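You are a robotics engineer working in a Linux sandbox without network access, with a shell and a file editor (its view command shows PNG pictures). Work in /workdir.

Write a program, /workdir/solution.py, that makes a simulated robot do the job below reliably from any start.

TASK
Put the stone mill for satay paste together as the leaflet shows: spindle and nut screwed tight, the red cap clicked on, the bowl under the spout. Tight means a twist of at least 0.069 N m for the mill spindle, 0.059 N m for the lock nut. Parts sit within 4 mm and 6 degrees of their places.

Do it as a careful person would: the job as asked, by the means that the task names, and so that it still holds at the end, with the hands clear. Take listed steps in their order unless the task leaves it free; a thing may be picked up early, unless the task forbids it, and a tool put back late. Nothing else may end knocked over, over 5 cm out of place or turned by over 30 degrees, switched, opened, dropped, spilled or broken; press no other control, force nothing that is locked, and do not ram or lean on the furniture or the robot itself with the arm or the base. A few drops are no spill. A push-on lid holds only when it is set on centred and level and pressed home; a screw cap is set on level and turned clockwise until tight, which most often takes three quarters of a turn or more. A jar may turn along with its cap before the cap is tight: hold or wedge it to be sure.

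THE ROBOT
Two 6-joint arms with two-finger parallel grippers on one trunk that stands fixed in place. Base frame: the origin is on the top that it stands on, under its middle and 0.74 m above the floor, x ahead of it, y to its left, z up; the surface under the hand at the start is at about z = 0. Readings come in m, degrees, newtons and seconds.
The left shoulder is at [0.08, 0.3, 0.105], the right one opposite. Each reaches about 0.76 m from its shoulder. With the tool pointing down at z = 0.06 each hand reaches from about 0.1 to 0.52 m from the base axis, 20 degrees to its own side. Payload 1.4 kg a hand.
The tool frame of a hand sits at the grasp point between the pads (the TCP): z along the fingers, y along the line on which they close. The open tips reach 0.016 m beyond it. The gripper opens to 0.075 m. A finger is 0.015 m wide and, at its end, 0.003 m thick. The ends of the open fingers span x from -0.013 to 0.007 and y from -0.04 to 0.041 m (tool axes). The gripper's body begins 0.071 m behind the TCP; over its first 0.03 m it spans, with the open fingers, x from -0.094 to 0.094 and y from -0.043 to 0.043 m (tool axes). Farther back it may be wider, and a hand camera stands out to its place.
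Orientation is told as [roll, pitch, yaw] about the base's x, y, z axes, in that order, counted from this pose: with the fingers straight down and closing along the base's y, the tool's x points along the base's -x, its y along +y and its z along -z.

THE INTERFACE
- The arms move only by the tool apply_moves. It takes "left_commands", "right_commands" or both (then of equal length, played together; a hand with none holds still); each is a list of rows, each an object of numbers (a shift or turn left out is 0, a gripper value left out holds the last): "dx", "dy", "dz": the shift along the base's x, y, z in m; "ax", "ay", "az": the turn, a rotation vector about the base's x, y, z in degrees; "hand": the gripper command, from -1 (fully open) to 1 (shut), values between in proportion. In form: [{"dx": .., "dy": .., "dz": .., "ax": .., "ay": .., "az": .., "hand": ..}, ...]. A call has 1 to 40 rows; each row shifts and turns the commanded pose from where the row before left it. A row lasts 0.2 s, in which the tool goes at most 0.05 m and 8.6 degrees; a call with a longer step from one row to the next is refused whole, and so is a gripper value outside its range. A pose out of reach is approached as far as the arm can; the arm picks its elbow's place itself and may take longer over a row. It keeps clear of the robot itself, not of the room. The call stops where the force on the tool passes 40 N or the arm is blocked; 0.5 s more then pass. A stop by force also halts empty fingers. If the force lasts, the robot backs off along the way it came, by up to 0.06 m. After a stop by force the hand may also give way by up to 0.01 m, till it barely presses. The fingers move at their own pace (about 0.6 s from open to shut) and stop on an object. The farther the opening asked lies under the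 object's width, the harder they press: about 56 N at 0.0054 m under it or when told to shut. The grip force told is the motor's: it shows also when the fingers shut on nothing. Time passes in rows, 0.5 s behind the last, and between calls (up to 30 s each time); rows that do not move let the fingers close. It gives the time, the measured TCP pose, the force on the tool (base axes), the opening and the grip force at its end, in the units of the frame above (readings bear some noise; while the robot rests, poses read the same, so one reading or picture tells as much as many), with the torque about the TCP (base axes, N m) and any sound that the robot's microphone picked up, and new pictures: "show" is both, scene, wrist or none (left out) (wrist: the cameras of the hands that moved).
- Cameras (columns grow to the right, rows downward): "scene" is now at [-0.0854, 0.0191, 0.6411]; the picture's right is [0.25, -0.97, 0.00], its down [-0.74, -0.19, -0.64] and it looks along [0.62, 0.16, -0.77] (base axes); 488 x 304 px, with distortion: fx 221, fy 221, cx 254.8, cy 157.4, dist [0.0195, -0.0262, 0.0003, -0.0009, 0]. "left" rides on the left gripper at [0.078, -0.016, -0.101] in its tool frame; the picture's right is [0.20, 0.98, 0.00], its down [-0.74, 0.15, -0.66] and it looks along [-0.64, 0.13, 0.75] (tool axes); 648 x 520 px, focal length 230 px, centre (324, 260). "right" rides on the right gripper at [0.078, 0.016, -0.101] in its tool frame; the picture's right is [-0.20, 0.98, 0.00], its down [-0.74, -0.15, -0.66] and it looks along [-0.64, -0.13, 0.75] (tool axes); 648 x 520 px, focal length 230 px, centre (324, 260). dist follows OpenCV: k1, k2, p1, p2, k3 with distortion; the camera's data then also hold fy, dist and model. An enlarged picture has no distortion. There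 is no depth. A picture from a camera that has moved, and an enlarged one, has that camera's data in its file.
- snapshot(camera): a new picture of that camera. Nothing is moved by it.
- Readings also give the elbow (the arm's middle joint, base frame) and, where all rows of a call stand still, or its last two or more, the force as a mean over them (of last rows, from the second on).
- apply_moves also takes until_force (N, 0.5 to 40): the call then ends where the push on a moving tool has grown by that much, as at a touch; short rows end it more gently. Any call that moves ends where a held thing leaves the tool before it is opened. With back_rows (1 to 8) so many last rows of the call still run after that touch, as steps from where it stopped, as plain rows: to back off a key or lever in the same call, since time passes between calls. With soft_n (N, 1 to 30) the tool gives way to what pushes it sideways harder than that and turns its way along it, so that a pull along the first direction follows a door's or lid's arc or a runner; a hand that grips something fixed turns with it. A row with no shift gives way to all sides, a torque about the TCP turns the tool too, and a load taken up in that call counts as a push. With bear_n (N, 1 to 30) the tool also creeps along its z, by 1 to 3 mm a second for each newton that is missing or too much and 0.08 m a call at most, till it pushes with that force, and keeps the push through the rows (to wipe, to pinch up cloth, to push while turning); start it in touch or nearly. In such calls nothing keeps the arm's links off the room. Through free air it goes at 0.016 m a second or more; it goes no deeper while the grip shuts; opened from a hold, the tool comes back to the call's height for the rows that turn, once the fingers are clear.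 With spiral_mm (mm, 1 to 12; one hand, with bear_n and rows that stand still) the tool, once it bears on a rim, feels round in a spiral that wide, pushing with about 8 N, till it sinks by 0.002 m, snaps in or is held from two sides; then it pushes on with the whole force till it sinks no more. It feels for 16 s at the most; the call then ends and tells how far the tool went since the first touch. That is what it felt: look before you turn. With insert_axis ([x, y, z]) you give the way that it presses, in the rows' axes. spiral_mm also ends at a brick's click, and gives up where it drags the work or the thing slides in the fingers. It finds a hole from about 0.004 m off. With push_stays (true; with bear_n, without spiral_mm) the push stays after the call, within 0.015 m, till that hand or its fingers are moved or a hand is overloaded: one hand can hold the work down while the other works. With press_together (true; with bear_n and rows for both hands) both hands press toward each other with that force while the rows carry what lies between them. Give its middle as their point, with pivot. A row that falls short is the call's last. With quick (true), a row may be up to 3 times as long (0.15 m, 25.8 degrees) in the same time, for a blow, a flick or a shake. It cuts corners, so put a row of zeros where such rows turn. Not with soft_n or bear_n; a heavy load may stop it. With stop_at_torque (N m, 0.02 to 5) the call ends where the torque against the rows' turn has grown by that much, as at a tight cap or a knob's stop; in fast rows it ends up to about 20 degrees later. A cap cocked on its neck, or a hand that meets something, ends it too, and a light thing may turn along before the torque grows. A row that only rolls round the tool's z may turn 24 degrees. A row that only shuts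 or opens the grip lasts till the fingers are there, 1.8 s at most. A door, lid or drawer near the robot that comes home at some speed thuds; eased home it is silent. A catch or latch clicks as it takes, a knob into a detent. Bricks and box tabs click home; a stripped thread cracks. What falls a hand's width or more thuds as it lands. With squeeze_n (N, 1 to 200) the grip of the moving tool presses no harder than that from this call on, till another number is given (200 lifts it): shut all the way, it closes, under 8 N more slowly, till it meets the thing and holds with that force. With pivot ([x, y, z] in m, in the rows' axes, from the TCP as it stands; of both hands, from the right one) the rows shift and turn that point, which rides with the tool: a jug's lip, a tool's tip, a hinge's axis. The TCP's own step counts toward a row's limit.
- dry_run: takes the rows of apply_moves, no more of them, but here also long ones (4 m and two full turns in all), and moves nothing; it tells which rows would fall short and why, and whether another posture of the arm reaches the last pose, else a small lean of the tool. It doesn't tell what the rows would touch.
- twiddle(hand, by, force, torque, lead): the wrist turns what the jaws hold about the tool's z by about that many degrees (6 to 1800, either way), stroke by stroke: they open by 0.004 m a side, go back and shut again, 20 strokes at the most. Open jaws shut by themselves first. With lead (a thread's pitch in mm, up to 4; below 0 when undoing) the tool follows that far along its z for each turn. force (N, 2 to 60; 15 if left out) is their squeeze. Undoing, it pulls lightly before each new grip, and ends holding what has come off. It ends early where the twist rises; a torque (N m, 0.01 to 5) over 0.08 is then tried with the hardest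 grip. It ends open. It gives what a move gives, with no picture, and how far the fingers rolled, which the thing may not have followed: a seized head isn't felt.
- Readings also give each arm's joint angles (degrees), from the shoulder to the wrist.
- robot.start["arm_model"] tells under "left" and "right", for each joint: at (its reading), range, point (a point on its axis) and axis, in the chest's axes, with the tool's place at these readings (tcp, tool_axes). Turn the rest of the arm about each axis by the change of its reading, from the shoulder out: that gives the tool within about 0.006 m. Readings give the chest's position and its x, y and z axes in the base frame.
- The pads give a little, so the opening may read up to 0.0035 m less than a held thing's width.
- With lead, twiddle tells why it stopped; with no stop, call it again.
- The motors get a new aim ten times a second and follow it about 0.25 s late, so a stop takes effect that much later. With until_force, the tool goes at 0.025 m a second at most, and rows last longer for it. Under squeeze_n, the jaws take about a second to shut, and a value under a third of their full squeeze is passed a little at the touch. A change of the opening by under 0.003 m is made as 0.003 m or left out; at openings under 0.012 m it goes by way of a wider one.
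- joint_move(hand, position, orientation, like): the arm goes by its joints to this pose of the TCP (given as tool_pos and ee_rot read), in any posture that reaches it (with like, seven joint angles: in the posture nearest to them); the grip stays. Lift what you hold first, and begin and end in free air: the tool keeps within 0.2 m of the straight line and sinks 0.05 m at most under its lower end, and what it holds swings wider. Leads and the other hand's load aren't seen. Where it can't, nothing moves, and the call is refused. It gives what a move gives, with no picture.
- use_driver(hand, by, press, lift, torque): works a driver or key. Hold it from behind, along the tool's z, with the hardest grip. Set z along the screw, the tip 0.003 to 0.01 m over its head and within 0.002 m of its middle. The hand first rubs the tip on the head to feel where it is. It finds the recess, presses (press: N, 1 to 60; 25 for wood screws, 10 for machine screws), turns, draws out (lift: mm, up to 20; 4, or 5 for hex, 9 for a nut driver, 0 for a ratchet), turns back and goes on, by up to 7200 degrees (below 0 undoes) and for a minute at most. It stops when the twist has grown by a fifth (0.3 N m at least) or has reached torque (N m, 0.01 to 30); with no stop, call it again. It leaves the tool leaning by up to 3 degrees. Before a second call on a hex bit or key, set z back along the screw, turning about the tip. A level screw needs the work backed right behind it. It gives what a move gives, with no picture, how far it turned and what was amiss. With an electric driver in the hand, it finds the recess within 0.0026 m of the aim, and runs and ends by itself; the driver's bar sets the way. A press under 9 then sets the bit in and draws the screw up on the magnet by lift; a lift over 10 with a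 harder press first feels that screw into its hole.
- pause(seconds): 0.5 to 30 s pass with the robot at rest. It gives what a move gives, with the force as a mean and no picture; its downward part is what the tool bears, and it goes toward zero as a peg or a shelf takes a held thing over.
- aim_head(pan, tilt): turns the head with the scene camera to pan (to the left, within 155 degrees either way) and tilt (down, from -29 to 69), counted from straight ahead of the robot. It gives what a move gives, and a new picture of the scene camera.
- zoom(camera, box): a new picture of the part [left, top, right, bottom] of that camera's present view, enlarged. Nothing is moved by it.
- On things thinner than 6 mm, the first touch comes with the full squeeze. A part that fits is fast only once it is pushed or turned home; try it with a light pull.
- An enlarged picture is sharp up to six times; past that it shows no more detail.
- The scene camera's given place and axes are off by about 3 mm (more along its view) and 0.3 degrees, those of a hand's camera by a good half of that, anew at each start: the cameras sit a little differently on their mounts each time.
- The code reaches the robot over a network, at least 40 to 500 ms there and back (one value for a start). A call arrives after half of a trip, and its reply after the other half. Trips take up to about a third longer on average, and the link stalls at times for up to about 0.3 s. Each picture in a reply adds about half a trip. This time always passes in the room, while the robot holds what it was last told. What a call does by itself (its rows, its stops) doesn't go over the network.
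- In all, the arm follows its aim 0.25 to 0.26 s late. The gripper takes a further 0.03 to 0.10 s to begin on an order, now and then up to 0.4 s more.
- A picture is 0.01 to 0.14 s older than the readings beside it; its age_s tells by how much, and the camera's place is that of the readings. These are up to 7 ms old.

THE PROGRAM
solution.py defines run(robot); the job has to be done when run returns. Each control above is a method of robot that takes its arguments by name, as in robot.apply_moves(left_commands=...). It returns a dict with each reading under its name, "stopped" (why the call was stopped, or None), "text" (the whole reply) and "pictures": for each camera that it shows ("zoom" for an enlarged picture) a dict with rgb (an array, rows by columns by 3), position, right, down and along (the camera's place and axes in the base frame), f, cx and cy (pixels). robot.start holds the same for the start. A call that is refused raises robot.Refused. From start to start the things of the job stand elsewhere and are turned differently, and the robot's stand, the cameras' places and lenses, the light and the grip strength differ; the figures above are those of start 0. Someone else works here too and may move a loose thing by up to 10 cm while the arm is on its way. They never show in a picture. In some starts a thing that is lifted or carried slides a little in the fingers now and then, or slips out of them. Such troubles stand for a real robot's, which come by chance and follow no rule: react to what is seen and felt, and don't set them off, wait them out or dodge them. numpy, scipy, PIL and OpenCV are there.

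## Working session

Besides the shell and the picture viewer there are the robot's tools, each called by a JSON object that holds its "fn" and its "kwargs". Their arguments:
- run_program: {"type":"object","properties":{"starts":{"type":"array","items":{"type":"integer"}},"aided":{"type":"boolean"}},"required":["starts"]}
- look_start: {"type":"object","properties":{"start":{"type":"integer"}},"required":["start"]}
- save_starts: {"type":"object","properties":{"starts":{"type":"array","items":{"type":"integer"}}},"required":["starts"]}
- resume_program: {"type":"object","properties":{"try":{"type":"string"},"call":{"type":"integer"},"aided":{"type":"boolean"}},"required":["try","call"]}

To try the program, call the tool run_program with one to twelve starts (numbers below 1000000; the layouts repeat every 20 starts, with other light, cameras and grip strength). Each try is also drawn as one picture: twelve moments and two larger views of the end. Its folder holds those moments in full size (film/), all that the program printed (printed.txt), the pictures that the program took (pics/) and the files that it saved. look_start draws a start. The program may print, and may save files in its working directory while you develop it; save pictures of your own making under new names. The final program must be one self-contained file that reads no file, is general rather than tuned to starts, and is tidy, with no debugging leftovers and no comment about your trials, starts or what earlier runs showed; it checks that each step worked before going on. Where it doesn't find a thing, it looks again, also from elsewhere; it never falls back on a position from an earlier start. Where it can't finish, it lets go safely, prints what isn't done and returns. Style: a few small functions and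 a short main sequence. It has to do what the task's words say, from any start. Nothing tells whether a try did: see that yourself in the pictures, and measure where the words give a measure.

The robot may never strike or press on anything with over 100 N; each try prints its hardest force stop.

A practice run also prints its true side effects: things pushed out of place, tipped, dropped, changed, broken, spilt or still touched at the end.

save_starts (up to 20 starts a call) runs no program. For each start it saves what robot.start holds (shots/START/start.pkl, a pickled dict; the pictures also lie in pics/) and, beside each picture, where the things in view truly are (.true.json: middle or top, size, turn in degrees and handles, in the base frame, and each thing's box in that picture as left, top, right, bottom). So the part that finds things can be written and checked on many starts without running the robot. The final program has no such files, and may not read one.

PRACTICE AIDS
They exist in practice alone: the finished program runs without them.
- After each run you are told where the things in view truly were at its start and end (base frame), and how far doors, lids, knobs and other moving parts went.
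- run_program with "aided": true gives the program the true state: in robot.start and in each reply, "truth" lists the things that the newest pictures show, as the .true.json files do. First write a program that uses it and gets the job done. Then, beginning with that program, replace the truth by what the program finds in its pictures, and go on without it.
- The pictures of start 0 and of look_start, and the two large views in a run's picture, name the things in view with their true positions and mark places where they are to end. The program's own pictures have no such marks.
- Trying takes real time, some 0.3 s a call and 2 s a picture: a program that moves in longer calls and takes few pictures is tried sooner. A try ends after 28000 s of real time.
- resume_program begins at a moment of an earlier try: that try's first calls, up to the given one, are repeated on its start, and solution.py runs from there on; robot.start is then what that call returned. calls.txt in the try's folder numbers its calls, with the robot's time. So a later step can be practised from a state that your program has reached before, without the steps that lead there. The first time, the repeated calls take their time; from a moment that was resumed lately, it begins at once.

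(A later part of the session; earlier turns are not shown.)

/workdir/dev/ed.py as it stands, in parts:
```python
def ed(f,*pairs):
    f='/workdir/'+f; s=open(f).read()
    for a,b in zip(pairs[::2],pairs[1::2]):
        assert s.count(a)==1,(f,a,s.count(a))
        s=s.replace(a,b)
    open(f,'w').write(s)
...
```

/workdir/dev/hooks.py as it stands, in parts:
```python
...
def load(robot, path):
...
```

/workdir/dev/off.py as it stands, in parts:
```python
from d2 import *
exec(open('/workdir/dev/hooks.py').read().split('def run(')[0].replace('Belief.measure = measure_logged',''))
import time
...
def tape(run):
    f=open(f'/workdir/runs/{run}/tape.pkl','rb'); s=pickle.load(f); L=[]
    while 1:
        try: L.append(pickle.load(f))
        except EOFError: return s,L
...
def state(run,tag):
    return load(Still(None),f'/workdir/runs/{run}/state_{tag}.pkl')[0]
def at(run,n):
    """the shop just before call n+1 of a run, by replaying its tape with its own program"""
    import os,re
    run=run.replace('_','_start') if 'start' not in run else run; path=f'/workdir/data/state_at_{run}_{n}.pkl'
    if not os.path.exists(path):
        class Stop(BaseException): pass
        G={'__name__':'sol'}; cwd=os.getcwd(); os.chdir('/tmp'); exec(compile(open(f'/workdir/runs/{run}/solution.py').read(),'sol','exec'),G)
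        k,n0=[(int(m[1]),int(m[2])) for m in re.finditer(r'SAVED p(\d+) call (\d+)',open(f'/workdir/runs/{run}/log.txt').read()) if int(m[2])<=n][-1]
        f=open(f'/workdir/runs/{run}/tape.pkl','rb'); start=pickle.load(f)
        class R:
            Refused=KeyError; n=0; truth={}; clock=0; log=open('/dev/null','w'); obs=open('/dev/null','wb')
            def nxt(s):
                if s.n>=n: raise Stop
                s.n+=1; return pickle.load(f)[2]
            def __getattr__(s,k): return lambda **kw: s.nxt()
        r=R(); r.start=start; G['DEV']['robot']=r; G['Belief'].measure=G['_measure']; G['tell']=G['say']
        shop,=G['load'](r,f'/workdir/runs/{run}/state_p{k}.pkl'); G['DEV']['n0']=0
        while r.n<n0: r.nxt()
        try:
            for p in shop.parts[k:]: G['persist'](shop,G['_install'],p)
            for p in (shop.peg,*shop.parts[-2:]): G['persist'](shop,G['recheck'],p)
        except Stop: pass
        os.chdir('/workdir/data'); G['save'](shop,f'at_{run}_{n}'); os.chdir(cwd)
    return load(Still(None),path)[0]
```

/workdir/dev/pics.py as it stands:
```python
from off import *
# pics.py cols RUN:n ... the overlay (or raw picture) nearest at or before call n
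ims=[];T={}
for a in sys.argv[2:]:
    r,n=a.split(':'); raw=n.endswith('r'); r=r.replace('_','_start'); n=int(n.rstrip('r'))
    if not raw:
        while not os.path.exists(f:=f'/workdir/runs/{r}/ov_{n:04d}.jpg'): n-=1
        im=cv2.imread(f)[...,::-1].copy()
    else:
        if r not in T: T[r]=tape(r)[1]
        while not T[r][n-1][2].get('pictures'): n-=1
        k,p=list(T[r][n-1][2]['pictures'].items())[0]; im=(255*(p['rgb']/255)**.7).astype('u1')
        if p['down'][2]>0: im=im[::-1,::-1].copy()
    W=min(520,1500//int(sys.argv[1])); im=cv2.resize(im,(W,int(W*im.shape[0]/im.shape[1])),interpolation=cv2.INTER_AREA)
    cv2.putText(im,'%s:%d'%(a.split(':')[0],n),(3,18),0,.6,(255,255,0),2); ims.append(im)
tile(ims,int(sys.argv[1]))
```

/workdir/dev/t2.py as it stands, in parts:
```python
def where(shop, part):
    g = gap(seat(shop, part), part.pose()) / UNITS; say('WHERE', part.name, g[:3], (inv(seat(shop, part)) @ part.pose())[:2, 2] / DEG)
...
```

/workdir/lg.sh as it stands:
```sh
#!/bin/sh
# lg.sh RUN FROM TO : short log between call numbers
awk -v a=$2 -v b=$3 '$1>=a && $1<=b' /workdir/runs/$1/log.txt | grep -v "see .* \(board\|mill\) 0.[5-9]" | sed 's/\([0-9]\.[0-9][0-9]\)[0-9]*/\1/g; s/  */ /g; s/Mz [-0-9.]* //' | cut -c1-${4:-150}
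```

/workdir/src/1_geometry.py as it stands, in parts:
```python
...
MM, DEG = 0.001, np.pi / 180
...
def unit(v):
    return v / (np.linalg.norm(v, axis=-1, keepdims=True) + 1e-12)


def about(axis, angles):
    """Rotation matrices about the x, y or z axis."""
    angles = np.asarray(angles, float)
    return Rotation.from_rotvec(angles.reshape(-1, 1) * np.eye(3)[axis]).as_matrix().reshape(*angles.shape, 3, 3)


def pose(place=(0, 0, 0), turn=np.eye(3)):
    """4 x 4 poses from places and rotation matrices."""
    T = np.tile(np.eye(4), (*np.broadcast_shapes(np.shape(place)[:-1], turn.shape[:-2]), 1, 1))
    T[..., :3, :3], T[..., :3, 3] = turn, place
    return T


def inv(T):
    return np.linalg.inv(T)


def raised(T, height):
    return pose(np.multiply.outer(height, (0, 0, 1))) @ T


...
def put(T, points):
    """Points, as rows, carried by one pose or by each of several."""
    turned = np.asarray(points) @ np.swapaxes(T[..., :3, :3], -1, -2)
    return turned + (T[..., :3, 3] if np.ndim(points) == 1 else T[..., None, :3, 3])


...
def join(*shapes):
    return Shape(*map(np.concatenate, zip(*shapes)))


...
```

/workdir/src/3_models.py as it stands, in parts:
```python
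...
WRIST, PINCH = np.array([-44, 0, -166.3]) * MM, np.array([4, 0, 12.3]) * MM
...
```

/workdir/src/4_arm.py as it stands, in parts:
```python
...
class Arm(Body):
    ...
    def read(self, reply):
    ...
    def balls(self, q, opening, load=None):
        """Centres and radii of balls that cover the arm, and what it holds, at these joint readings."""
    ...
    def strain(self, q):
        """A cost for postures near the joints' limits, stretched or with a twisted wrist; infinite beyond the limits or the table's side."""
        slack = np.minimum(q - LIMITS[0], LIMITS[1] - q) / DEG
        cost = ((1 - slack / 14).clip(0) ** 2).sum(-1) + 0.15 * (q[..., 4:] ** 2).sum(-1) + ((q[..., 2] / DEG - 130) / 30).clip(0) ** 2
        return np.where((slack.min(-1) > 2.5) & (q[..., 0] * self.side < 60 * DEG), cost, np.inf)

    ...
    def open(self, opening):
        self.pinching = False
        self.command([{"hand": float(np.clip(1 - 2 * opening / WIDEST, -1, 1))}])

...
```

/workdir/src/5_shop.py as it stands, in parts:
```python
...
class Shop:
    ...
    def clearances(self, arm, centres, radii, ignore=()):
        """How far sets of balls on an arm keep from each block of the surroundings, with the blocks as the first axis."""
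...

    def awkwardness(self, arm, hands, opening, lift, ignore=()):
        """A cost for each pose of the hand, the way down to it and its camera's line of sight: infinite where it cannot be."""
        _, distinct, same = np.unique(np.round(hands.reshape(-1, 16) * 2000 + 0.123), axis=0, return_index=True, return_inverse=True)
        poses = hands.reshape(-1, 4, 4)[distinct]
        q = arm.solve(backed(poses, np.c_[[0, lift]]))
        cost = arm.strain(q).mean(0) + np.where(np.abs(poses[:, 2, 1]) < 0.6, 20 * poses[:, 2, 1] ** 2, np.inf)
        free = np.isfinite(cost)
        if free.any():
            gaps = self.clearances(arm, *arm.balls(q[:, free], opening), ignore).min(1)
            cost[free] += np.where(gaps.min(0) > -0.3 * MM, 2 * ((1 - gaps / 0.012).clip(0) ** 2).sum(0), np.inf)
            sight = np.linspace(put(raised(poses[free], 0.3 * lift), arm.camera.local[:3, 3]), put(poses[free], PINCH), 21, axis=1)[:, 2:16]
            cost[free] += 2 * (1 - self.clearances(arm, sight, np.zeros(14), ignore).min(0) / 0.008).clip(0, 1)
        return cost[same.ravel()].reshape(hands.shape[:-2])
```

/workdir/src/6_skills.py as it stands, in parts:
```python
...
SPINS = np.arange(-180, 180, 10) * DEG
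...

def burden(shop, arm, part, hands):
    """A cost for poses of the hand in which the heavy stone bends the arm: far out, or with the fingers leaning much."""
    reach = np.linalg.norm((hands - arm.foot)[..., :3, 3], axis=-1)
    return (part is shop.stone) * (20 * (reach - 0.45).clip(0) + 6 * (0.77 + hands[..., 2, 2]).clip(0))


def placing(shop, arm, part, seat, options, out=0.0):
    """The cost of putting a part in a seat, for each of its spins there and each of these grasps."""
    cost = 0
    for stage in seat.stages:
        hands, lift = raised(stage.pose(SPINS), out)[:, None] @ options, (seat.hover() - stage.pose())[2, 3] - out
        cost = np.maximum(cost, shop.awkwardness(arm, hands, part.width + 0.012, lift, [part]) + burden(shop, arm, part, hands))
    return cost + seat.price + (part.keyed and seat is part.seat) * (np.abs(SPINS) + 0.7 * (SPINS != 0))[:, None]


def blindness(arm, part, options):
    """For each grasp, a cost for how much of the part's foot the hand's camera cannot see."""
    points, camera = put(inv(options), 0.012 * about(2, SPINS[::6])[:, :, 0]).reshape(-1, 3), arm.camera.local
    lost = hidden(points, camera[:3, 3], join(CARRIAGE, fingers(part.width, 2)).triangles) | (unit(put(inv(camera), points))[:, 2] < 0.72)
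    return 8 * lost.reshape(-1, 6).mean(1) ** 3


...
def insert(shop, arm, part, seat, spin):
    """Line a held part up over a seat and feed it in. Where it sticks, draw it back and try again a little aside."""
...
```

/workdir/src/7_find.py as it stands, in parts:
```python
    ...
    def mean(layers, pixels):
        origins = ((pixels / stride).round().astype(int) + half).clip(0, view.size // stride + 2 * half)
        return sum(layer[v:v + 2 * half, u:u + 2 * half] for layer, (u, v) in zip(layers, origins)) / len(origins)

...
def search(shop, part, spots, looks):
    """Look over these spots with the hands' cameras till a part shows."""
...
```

```bash
cd /workdir && export OMP_NUM_THREADS=1 OPENBLAS_NUM_THREADS=1 && ./lg.sh 024_start62 955 1006 150 | cut -c1-150 | grep -v " mv " | head -48; grep "TRUTH red cap\|TRUTH crank arm" runs/024_start62/log.txt | awk '$1>930 && $1<1290' | cut -c1-130;  python3 dev/pics.py 3 024_62:967 024_62:968 024_62:978 024_64:1106 024_64:1107 024_64:1119
```

```text
958 1958s see left f230 mill 0.00 [ 0. 0. 0. 0. -0. -0.] MISS
960 1958s see left f700 red cap 0.57 [-0.45 0.44 0. 2.63 3.19 -0. ] 
960 1958s see left f700 crank arm 0.68 [-0.57 0.51 0.05 -0.07 -0.03 -0.07] 
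960 1958s see scene f1258 crank arm 0.70 [-0.02 -0.02 0.03 -0.02 0.08 0.04] 
960 1958s see scene f1258 red cap 0.00 [ 0. -0. 0. 0. 0. -0.] MISS
964 1962s see left f700 red cap 0.60 [-0.77 0.47 -0.06 0.87 1.07 0. ] 
964 1962s see left f700 crank arm 0.75 [-0. -0.03 0.03 0. 0.01 0. ] 
964 1962s see scene f1258 crank arm 0.65 [-0.01 -0.02 0. -0.01 0.01 0. ] 
964 1962s see scene f1258 red cap 0.00 [0. 0. 0. 0. 0. 0.] MISS
965 1966s down [ 1.09 -0.54 -0.13 0.07 0.35 0.11]
966 1968s down [-0.31 0.46 -0.06 -0.16 0.25 -0.09]
969 1968s see left f700 red cap 0.69 [-0.8 0.5 -0.14 0.37 0.52 -0. ] 
969 1968s see left f700 crank arm 0.82 [-0.18 -0.21 0.5 -0.01 0.02 0.01] 
969 1968s see scene f1258 crank arm 0.65 [-0.02 -0.01 0. -0. 0.01 0. ] 
969 1968s see scene f1258 red cap 0.00 [ 0. 0. 0. -0. 0. -0.] MISS
970 1971s down [-0.67 0.31 0.4 0.1 -0.09 -0.16]
971 1973s down [ 0.59 -0.17 3.34 0.08 0.01 -0.09]
971 1973s TRUTH red cap [0.35, -0.11, 0.22] -38.0 2 belief [ 349.35 -118.42 221.35] out 7.3 spin -100.0
972 1974s feed 6.92 2.70 [-0.35 1.07 0. 0.32 0.36 -0.01]
973 1976s feed 6.60 5.46 [-0.39 1.36 0. 0.49 0.49 0.01]
974 1977s feed 6.66 8.59 [-0.39 -0.66 0. 0.44 0.28 0.04]
975 1978s feed 6.51 11.46 [ 0.44 -0.15 0. 0.2 0.08 0.01]
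976 1980s feed 5.99 13.98 [-1.01 -0.26 0. 0.33 0.23 0.01]
979 1980s see left f700 red cap 0.71 [-0.92 0.63 -0.22 0.38 0.54 0. ] 
979 1980s see left f700 crank arm 0.00 [-0. 0. 0. 0. -0. 0.] MISS
979 1980s see scene f1258 crank arm 0.70 [ 0.02 -0.01 -0.01 -0.06 -0.03 -0.15] 
979 1980s see scene f1258 red cap 0.00 [ 0. 0. 0. 0. 0. -0.] MISS
979 1980s TRUTH red cap [0.35, -0.11, 0.22] -38.0 2 belief [ 349.63 -118.38 220.44] out 6.3 spin -99.9
979 1980s STUCK red cap 6.31
984 1986s see left f700 red cap 0.73 [-0.41 0.24 -0.07 0. 0.08 0. ] 
984 1986s see left f700 crank arm 0.81 [-0.01 -0.06 0.1 0.04 -0.12 0.5 ] 
984 1986s see scene f1258 crank arm 0.67 [-0.1 -0.04 -0. 0.02 0. 0.01] 
984 1986s see scene f1258 red cap 0.00 [-0. -0. -0. 0. -0. 0.] MISS
989 1992s see left f700 red cap 0.73 [-0.03 -0.06 0.02 0.03 0.13 0. ] 
989 1992s see left f700 crank arm 0.75 [-0.11 0.02 0.08 -0.11 -0.01 0.02] 
989 1992s see scene f1258 crank arm 0.64 [-0.02 -0.04 0.04 -0.03 0.08 0.07] 
989 1992s see scene f1258 red cap 0.00 [ 0. -0. 0. -0. 0. -0.] MISS
990 1996s down [ 0.04 -0.29 0.28 -0.05 0.18 0.05]
991 1998s down [ 1.98 0.47 2.27 0.12 0.37 -0.1 ]
994 1998s see left f700 red cap 0.74 [ 0.02 -0.08 0.01 -0.11 -0.05 0. ] 
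994 1998s see left f700 crank arm 0.82 [-0.3 -0.31 0.88 0.01 0.16 0.1 ] 
994 1998s see scene f1258 crank arm 0.64 [-0.01 -0.02 -0. 0.01 -0.01 0.02] 
994 1998s see scene f1258 red cap 0.00 [ 0. -0. -0. -0. 0. -0.] MISS
995 2002s down [ 0.26 -0.58 0.73 0.1 -0.03 -0.11]
996 2003s down [-0.2 0.27 -0. 0.01 0.1 0.14]
996 2003s TRUTH red cap [0.35, -0.11, 0.22] -38.0 2 belief [ 349.29 -116.66 224.35] out 10.1 spin -100.1
997 2004s feed 7.13 -0.00 [-0.03 0.21 0. -0.14 -0.13 -0.08]
998 2006s feed 5.90 1.78 [-0.61 0.39 0. 0.2 0.37 0.12]
938 1910s TRUTH crank arm [0.359, -0.071, 0.182] -97.0 2 belief [354.04 -70.91 181.89] out 0.2 spin -7.0
943 1928s TRUTH red cap [0.203, -0.135, 0.016] -34.0 0 belief [ 198.39 -135.92   16.56] out -195.7 spin -101.3
971 1973s TRUTH red cap [0.352, -0.117, 0.222] -38.0 2 belief [ 349.35 -118.42  221.35] out 7.3 spin -100.0
979 1980s TRUTH red cap [0.352, -0.116, 0.221] -38.0 2 belief [ 349.63 -118.38  220.44] out 6.3 spin -99.9
996 2003s TRUTH red cap [0.352, -0.113, 0.226] -38.0 2 belief [ 349.29 -116.66  224.35] out 10.1 spin -100.1
1005 2012s TRUTH red cap [0.352, -0.114, 0.221] -38.0 2 belief [ 350.3  -117.07  220.22] out 6.1 spin -100.0
1022 2034s TRUTH red cap [0.351, -0.115, 0.224] -38.0 2 belief [ 348.61 -118.08  223.29] out 9.2 spin -100.0
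1031 2042s TRUTH red cap [0.351, -0.116, 0.221] -38.0 2 belief [ 348.88 -118.61  220.7 ] out 6.8 spin -100.2
1049 2066s TRUTH red cap [0.354, -0.112, 0.227] -37.0 2 belief [ 351.39 -115.64  226.02] out 11.8 spin -99.8
1059 2077s TRUTH red cap [0.354, -0.113, 0.221] -37.0 2 belief [ 352.19 -116.6   220.13] out 6.0 spin -100.1
1081 2108s TRUTH red cap [0.351, -0.116, 0.225] -36.0 3 belief [ 350.42 -119.06  223.53] out 10.5 spin -100.0
1090 2116s TRUTH red cap [0.352, -0.118, 0.221] -36.0 2 belief [ 350.8  -121.54  220.32] out 7.6 spin -100.3
1107 2139s TRUTH red cap [0.355, -0.114, 0.225] -36.0 2 belief [ 353.32 -117.7   223.31] out 9.2 spin -99.9
1116 2148s TRUTH red cap [0.355, -0.115, 0.222] -36.0 1 belief [ 354.16 -119.13  220.28] out 6.6 spin -100.1
1139 2180s TRUTH red cap [0.353, -0.113, 0.222] -36.0 2 belief [ 351.94 -116.73  221.21] out 7.1 spin -100.0
1147 2188s TRUTH red cap [0.352, -0.113, 0.222] -36.0 2 belief [ 350.69 -116.26  220.42] out 6.6 spin -99.8
1169 2218s TRUTH red cap [0.353, -0.115, 0.225] -36.0 2 belief [ 350.48 -119.11  223.93] out 10.0 spin -99.9
1178 2227s TRUTH red cap [0.353, -0.117, 0.221] -36.0 1 belief [ 351.98 -120.58  220.16] out 6.7 spin -100.1
1197 2256s TRUTH red cap [0.212, -0.122, 0.021] -52.0 5 belief [ 209.04 -125.76   20.41] out -191.7 spin -116.1
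1206 2265s TRUTH red cap [0.213, -0.124, 0.017] -52.0 4 belief [ 209.72 -128.36   15.78] out -196.2 spin -116.2
1213 2282s TRUTH crank arm [0.36, -0.071, 0.182] -94.0 2 belief [355.62 -71.53 181.79] out 0.4 spin -3.5
1213 2282s TRUTH red cap [0.212, -0.124, 0.016] -52.0 0 belief [ 208.75 -125.8    15.11] out -195.9 spin -116.8
1234 2331s TRUTH red cap [0.212, -0.124, 0.016] -52.0 0 belief [ 207.67 -124.77   16.41] out -194.5 spin -105.6
1265 2380s TRUTH red cap [0.356, -0.119, 0.226] -112.0 2 belief [ 352.39 -116.74  225.25] out 11.2 spin -159.9
1277 2394s TRUTH red cap [0.358, -0.118, 0.214] -112.0 2 belief [ 354.45 -117.15  213.47] out 0.2 spin -160.2
1287 2415s TRUTH crank arm [0.361, -0.071, 0.182] -93.0 2 belief [357.12 -71.61 181.74] out 0.5 spin -2.8
1287 2415s TRUTH red cap [0.359, -0.117, 0.214] -112.0 2 belief [ 355.2  -117.68  213.26] out -0.3 spin -160.1
```

View /tmp/a.png

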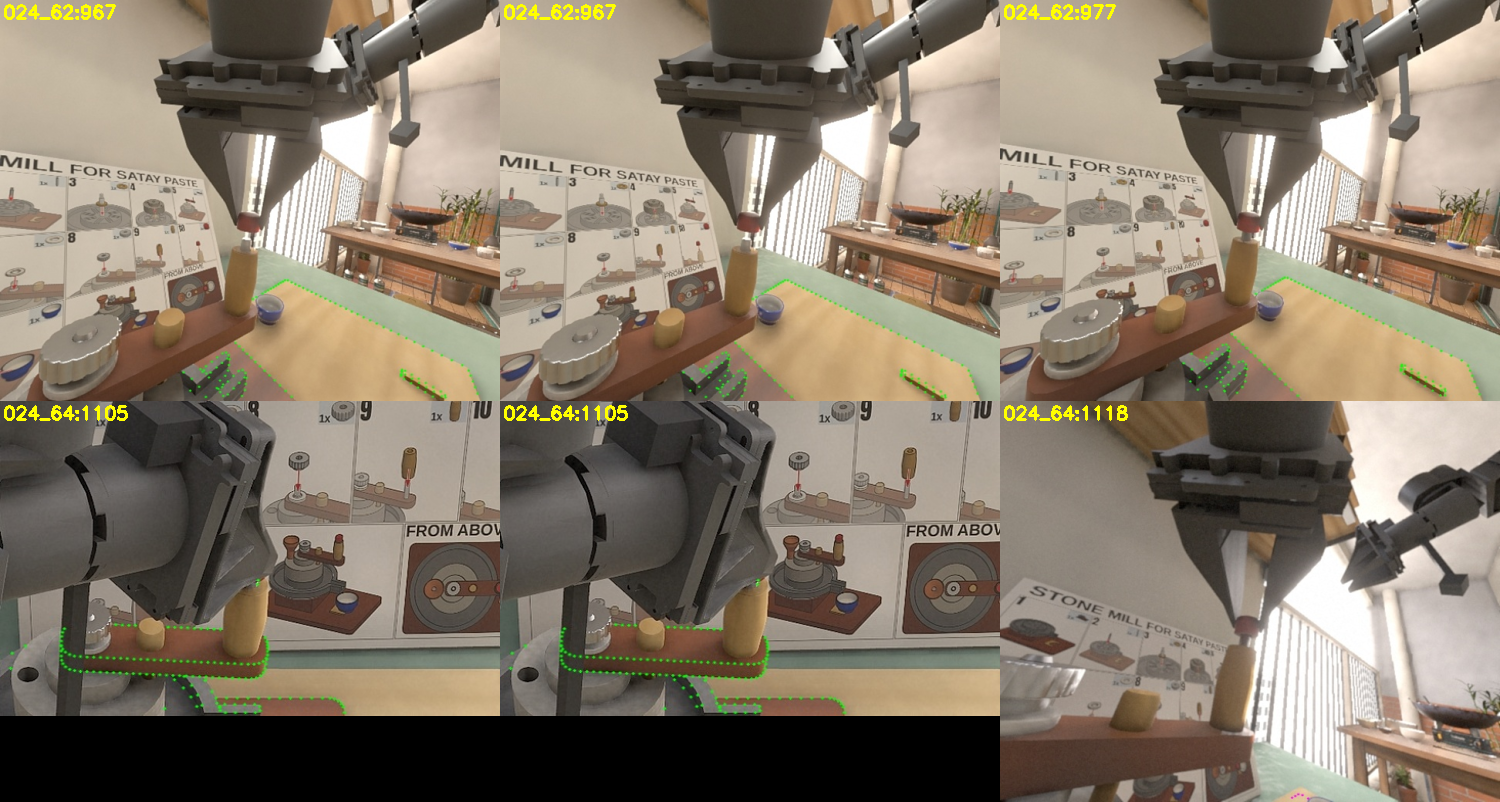

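```bash
cd /workdir && cat > dev/n7.py <<'E'
import sys,re,collections,glob
D=collections.defaultdict(list)
for run in sorted(glob.glob('/workdir/runs/'+sys.argv[1])):
    cur=None
    for l in open(run+'/log.txt'):
        m=re.search(r'PLAN ([a-z ]+) (left|right) cost (\S+) lean (\S+) .*(seat|REST)',l)
        if m: cur=dict(name=m[1],arm=m[2][0],lean=m[4],seen=[],stuck=0,run=run[-2:],fed=False); D[m[1]].append(cur)
        if not cur: continue
        if ' feed ' in l and 'hopper' not in l: cur['fed']=True
        m=re.search(r'see scene f\d+ %s (\S+)'%cur['name'],l)
        if m and not cur['fed']: cur['seen'].append(float(m[1])>.38)
        if 'STUCK '+cur['name'] in l: cur['stuck']+=1
        if 'LOOK' in l or 'SAVED' in l: cur=None
for k,v in D.items():
    print(k)
    for lab,f in (('  seen  ',lambda c: c['seen'] and c['seen'][-1]),('  unseen',lambda c: c['seen'] and not c['seen'][-1])): print(lab,' '.join('%s%s:%d'%(c['arm'],c['lean'],c['stuck']) for c in v if f(c)))
E
python3 dev/n7.py '02[34]_*'
```

```text
spindle
  seen   l22:1 l23:0 l30:0 l45:0 l30:0 l23:0 l23:0 l22:0 l23:0 l30:0 l30:0 l30:0 l45:0 l45:0 l30:0 l22:0 l37:0 l30:0 l53:1 l30:0 l45:0 l30:0
  unseen 
brass ring
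  seen   r45:0 r45:0
  unseen r52:1 r52:0 r52:0 r45:0 l45:0 r52:1 r45:0 r45:0 r53:7 r45:0 r52:0 l45:0 r52:1 r53:0 l45:0 l45:0 r45:0 r45:0 r53:3 l45:1
upper stone
  seen   l45:0 l45:0 l45:0 l53:0 l52:0 l38:0 l45:0 l53:0 l45:0 l45:0 l38:0 l38:0 l38:0 l45:0 l38:0 l37:0 l38:0 l38:0 l38:0 l38:0 l37:0 l38:0 l38:0
  unseen 
crank arm
  seen   r38:0 r38:0 r38:0 r45:0 r45:0 l53:0 r45:0 r38:0 r60:1 l45:0 r45:0 r52:0 r37:0 r45:0 r38:0 r38:0 l53:0 r45:0 r38:0
  unseen r60:0
drive peg
  seen   l45:0 r90:0 l53:0 l45:0 l45:31 l45:0 l45:0 l53:0 l53:0 l52:0 l52:3 l53:0 l52:1 l52:0 l53:0 r38:0
  unseen l68:0 l82:1 l82:0 r90:0
white washer
  seen   l30:0 r38:0
  unseen l38:0 l45:0 l45:0 r53:0 l37:0 l37:0 l45:0 l37:0 l45:0 l52:0 l45:0 l37:0 l45:0 l38:0 l45:0 l38:0
lock nut
  seen   r30:0 l30:0 l37:0 r45:0 r45:1 r45:0 r37:0 l98:0
  unseen r52:0 l45:0 l45:0 l45:0 l45:1 r45:0 r37:0 l45:0 l45:0
crank grip
  seen   r38:0 r37:0 r38:0 r52:0 r90:0 r53:0 r45:0 r52:0 r38:0 r45:0 r37:0 r45:1 r45:0 r38:0
  unseen 
red cap
  seen   r45:0 r30:0 l38:0 r37:0 r38:0 r45:0 r37:0 r30:0 r45:0 r30:0
  unseen l75:2 l53:5 r30:1 l53:8 l75:8 l90:5
feed hopper
  seen   l53:0 l45:0 l53:0 l38:0 l37:0 l52:1 l37:0 l38:0 l45:0 l37:0 l22:0 l37:0 l45:0 l45:0
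  unseen 
bowl
  seen   r53:0 r52:0 r52:0 r52:0 r45:0 r45:0 r45:0 r60:0 r53:0 r60:0 r53:0 r53:0 r45:1 r53:1 r45:0 r45:0 r52:0 r45:0 r45:0
  unseen l60:0
```

```bash
cd /workdir && export OMP_NUM_THREADS=1 OPENBLAS_NUM_THREADS=1 && cat > /tmp/e4.py <<'E'
import sys; sys.path.insert(0,'/workdir/dev')
from ed import *
ed('src/5_shop.py','''    def awkwardness(self, arm, hands, opening, lift, ignore=()):
        """A cost for each pose of the hand, the way down to it and its camera's line of sight: infinite where it cannot be."""
''','''    def shade(self, centres, radii, points):
        """For sets of balls, the share of the points that they hide from the head."""
        offsets = centres[..., None, :] - points
        along = (offsets * unit(self.head.pose()[:3, 3] - points)).sum(-1).clip(0)
        return ((offsets ** 2).sum(-1) - along ** 2 < (radii[:, None] + 2 * MM) ** 2).any(-2).mean(-1)

    def awkwardness(self, arm, hands, opening, lift, ignore=(), watched=()):
        """A cost for each pose of the hand, the way down to it and the cameras' lines of sight: infinite where it cannot be."""
''','''            gaps = self.clearances(arm, *arm.balls(q[:, free], opening), ignore).min(1)
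''','''            centres, radii = arm.balls(q[:, free], opening)
            gaps = self.clearances(arm, centres, radii, ignore).min(1)
''','''.min(0) / 0.008).clip(0, 1)
''','''.min(0) / 0.008).clip(0, 1)
            if len(watched):
                cost[free] += 3 * self.shade(centres[0], radii, watched) ** 3
''','cost = arm.strain(q).mean(0) +','cost = arm.strain(q).max(0) +')
ed('src/6_skills.py','''        cost = np.maximum(cost, shop.awkwardness(arm, hands, part.width + 0.012, lift, [part]) + burden(shop, arm, part, hands))
''','''        foot = put(raised(stage.pose(), out), rim(part)) if seat is part.seat else ()
        cost = np.maximum(cost, shop.awkwardness(arm, hands, part.width + 0.012, lift, [part], foot) + burden(shop, arm, part, hands))
''','''def burden(''','''def rim(part):
    """Points round the foot of a part."""
    return np.clip(part.width / 2, 9 * MM, 12 * MM) * about(2, SPINS[::3])[:, :, 0]


def burden(''','''put(inv(options), 0.012 * about(2, SPINS[::6])[:, :, 0]).reshape(-1, 3)''','''put(inv(options), rim(part)).reshape(-1, 3)''','lost.reshape(-1, 6).mean(1)','lost.reshape(len(options), -1).mean(1)')
ed('src/4_arm.py','''        cost = ((1 - slack / 14).clip(0) ** 2).sum(-1) + 0.15 * (q[..., 4:] ** 2).sum(-1) + ((q[..., 2] / DEG - 130) / 30).clip(0) ** 2
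        return np.where((slack.min(-1) > 2.5)''','''        cost = ((1 - slack / 14).clip(0) ** 2 + 8 * (1 - slack / 7).clip(0) ** 2).sum(-1)
        cost += 0.15 * (q[..., 4:] ** 2).sum(-1) + ((q[..., 2] / DEG - 130) / 30).clip(0) ** 2
        return np.where((slack.min(-1) > 1)''')
E
python3 /tmp/e4.py; cat > dev/n8.py <<'E'
from off import *
import re,collections
D=collections.defaultdict(list)
for run in sorted(glob.glob('/workdir/runs/024_*')):
    run=run.split('/')[-1]; cur=None; jobs=[]
    for l in open(f'/workdir/runs/{run}/log.txt'):
        m=re.search(r'PLAN ([a-z ]+) (left|right) cost (\S+) lean (\S+) .*(seat)',l)
        if m: cur=dict(name=m[1],arm=m[2],seen=[],n=None); jobs.append(cur)
        if not cur: continue
        if ' down ' in l and not cur['n']: cur['n']=int(l.split()[0])
        m=re.search(r'see scene f\d+ %s (\S+)'%cur['name'],l)
        if m and not cur['n']: cur['seen'].append(float(m[1]))
        if 'LOOK' in l or 'SAVED' in l: cur=None
    f=open(f'/workdir/runs/{run}/tape.pkl','rb'); pickle.load(f); n=0
    for j in jobs:
        if not j['n'] or j['name'] not in('red cap','brass ring','white washer','lock nut'): continue
        while n<j['n']: r=pickle.load(f)[2]; n+=1
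        k={'red cap':8,'brass ring':1,'white washer':5,'lock nut':6}[j['name']]; shop=state(run,'p%d'%k); p=shop.parts[k]; arm=shop.arms[j['arm']=='right']
        arm.read(r); H=arm.hand.pose(); T=pose(put(H,PINCH)-p.hold)
        C,R=arm.balls(arm.q,p.width+.012); D[j['name']].append((round(shop.shade(C,R,put(T,rim(p))),2),j['seen'][-1]))
for k,v in D.items(): print(k,sorted(v))
E
cd dev; python3 n8.py | sed 's/np.float64//g'
```

```text
brass ring [((0.83), 0.0), ((0.83), 0.0), ((0.83), 0.94), ((1.0), 0.0), ((1.0), 0.0), ((1.0), 0.0), ((1.0), 0.0), ((1.0), 0.0), ((1.0), 0.0), ((1.0), 0.0), ((1.0), 0.0), ((1.0), 0.89)]
white washer [((0.83), 0.0), ((1.0), 0.0), ((1.0), 0.0), ((1.0), 0.0), ((1.0), 0.0), ((1.0), 0.0), ((1.0), 0.0), ((1.0), 0.0), ((1.0), 0.0), ((1.0), 0.0)]
lock nut [((0.5), 0.87), ((0.67), 0.0), ((0.67), 0.0), ((0.67), 0.71), ((0.67), 0.92), ((0.75), 0.74), ((0.83), 0.0), ((0.92), 0.0), ((0.92), 0.0), ((1.0), 0.0)]
red cap [((0.33), 0.78), ((0.42), 0.92), ((0.5), 0.86), ((0.58), 0.79), ((0.67), 0.88), ((0.75), 0.0), ((0.75), 0.0), ((1.0), 0.0), ((1.0), 0.0), ((1.0), 0.0), ((1.0), 0.0)]
```

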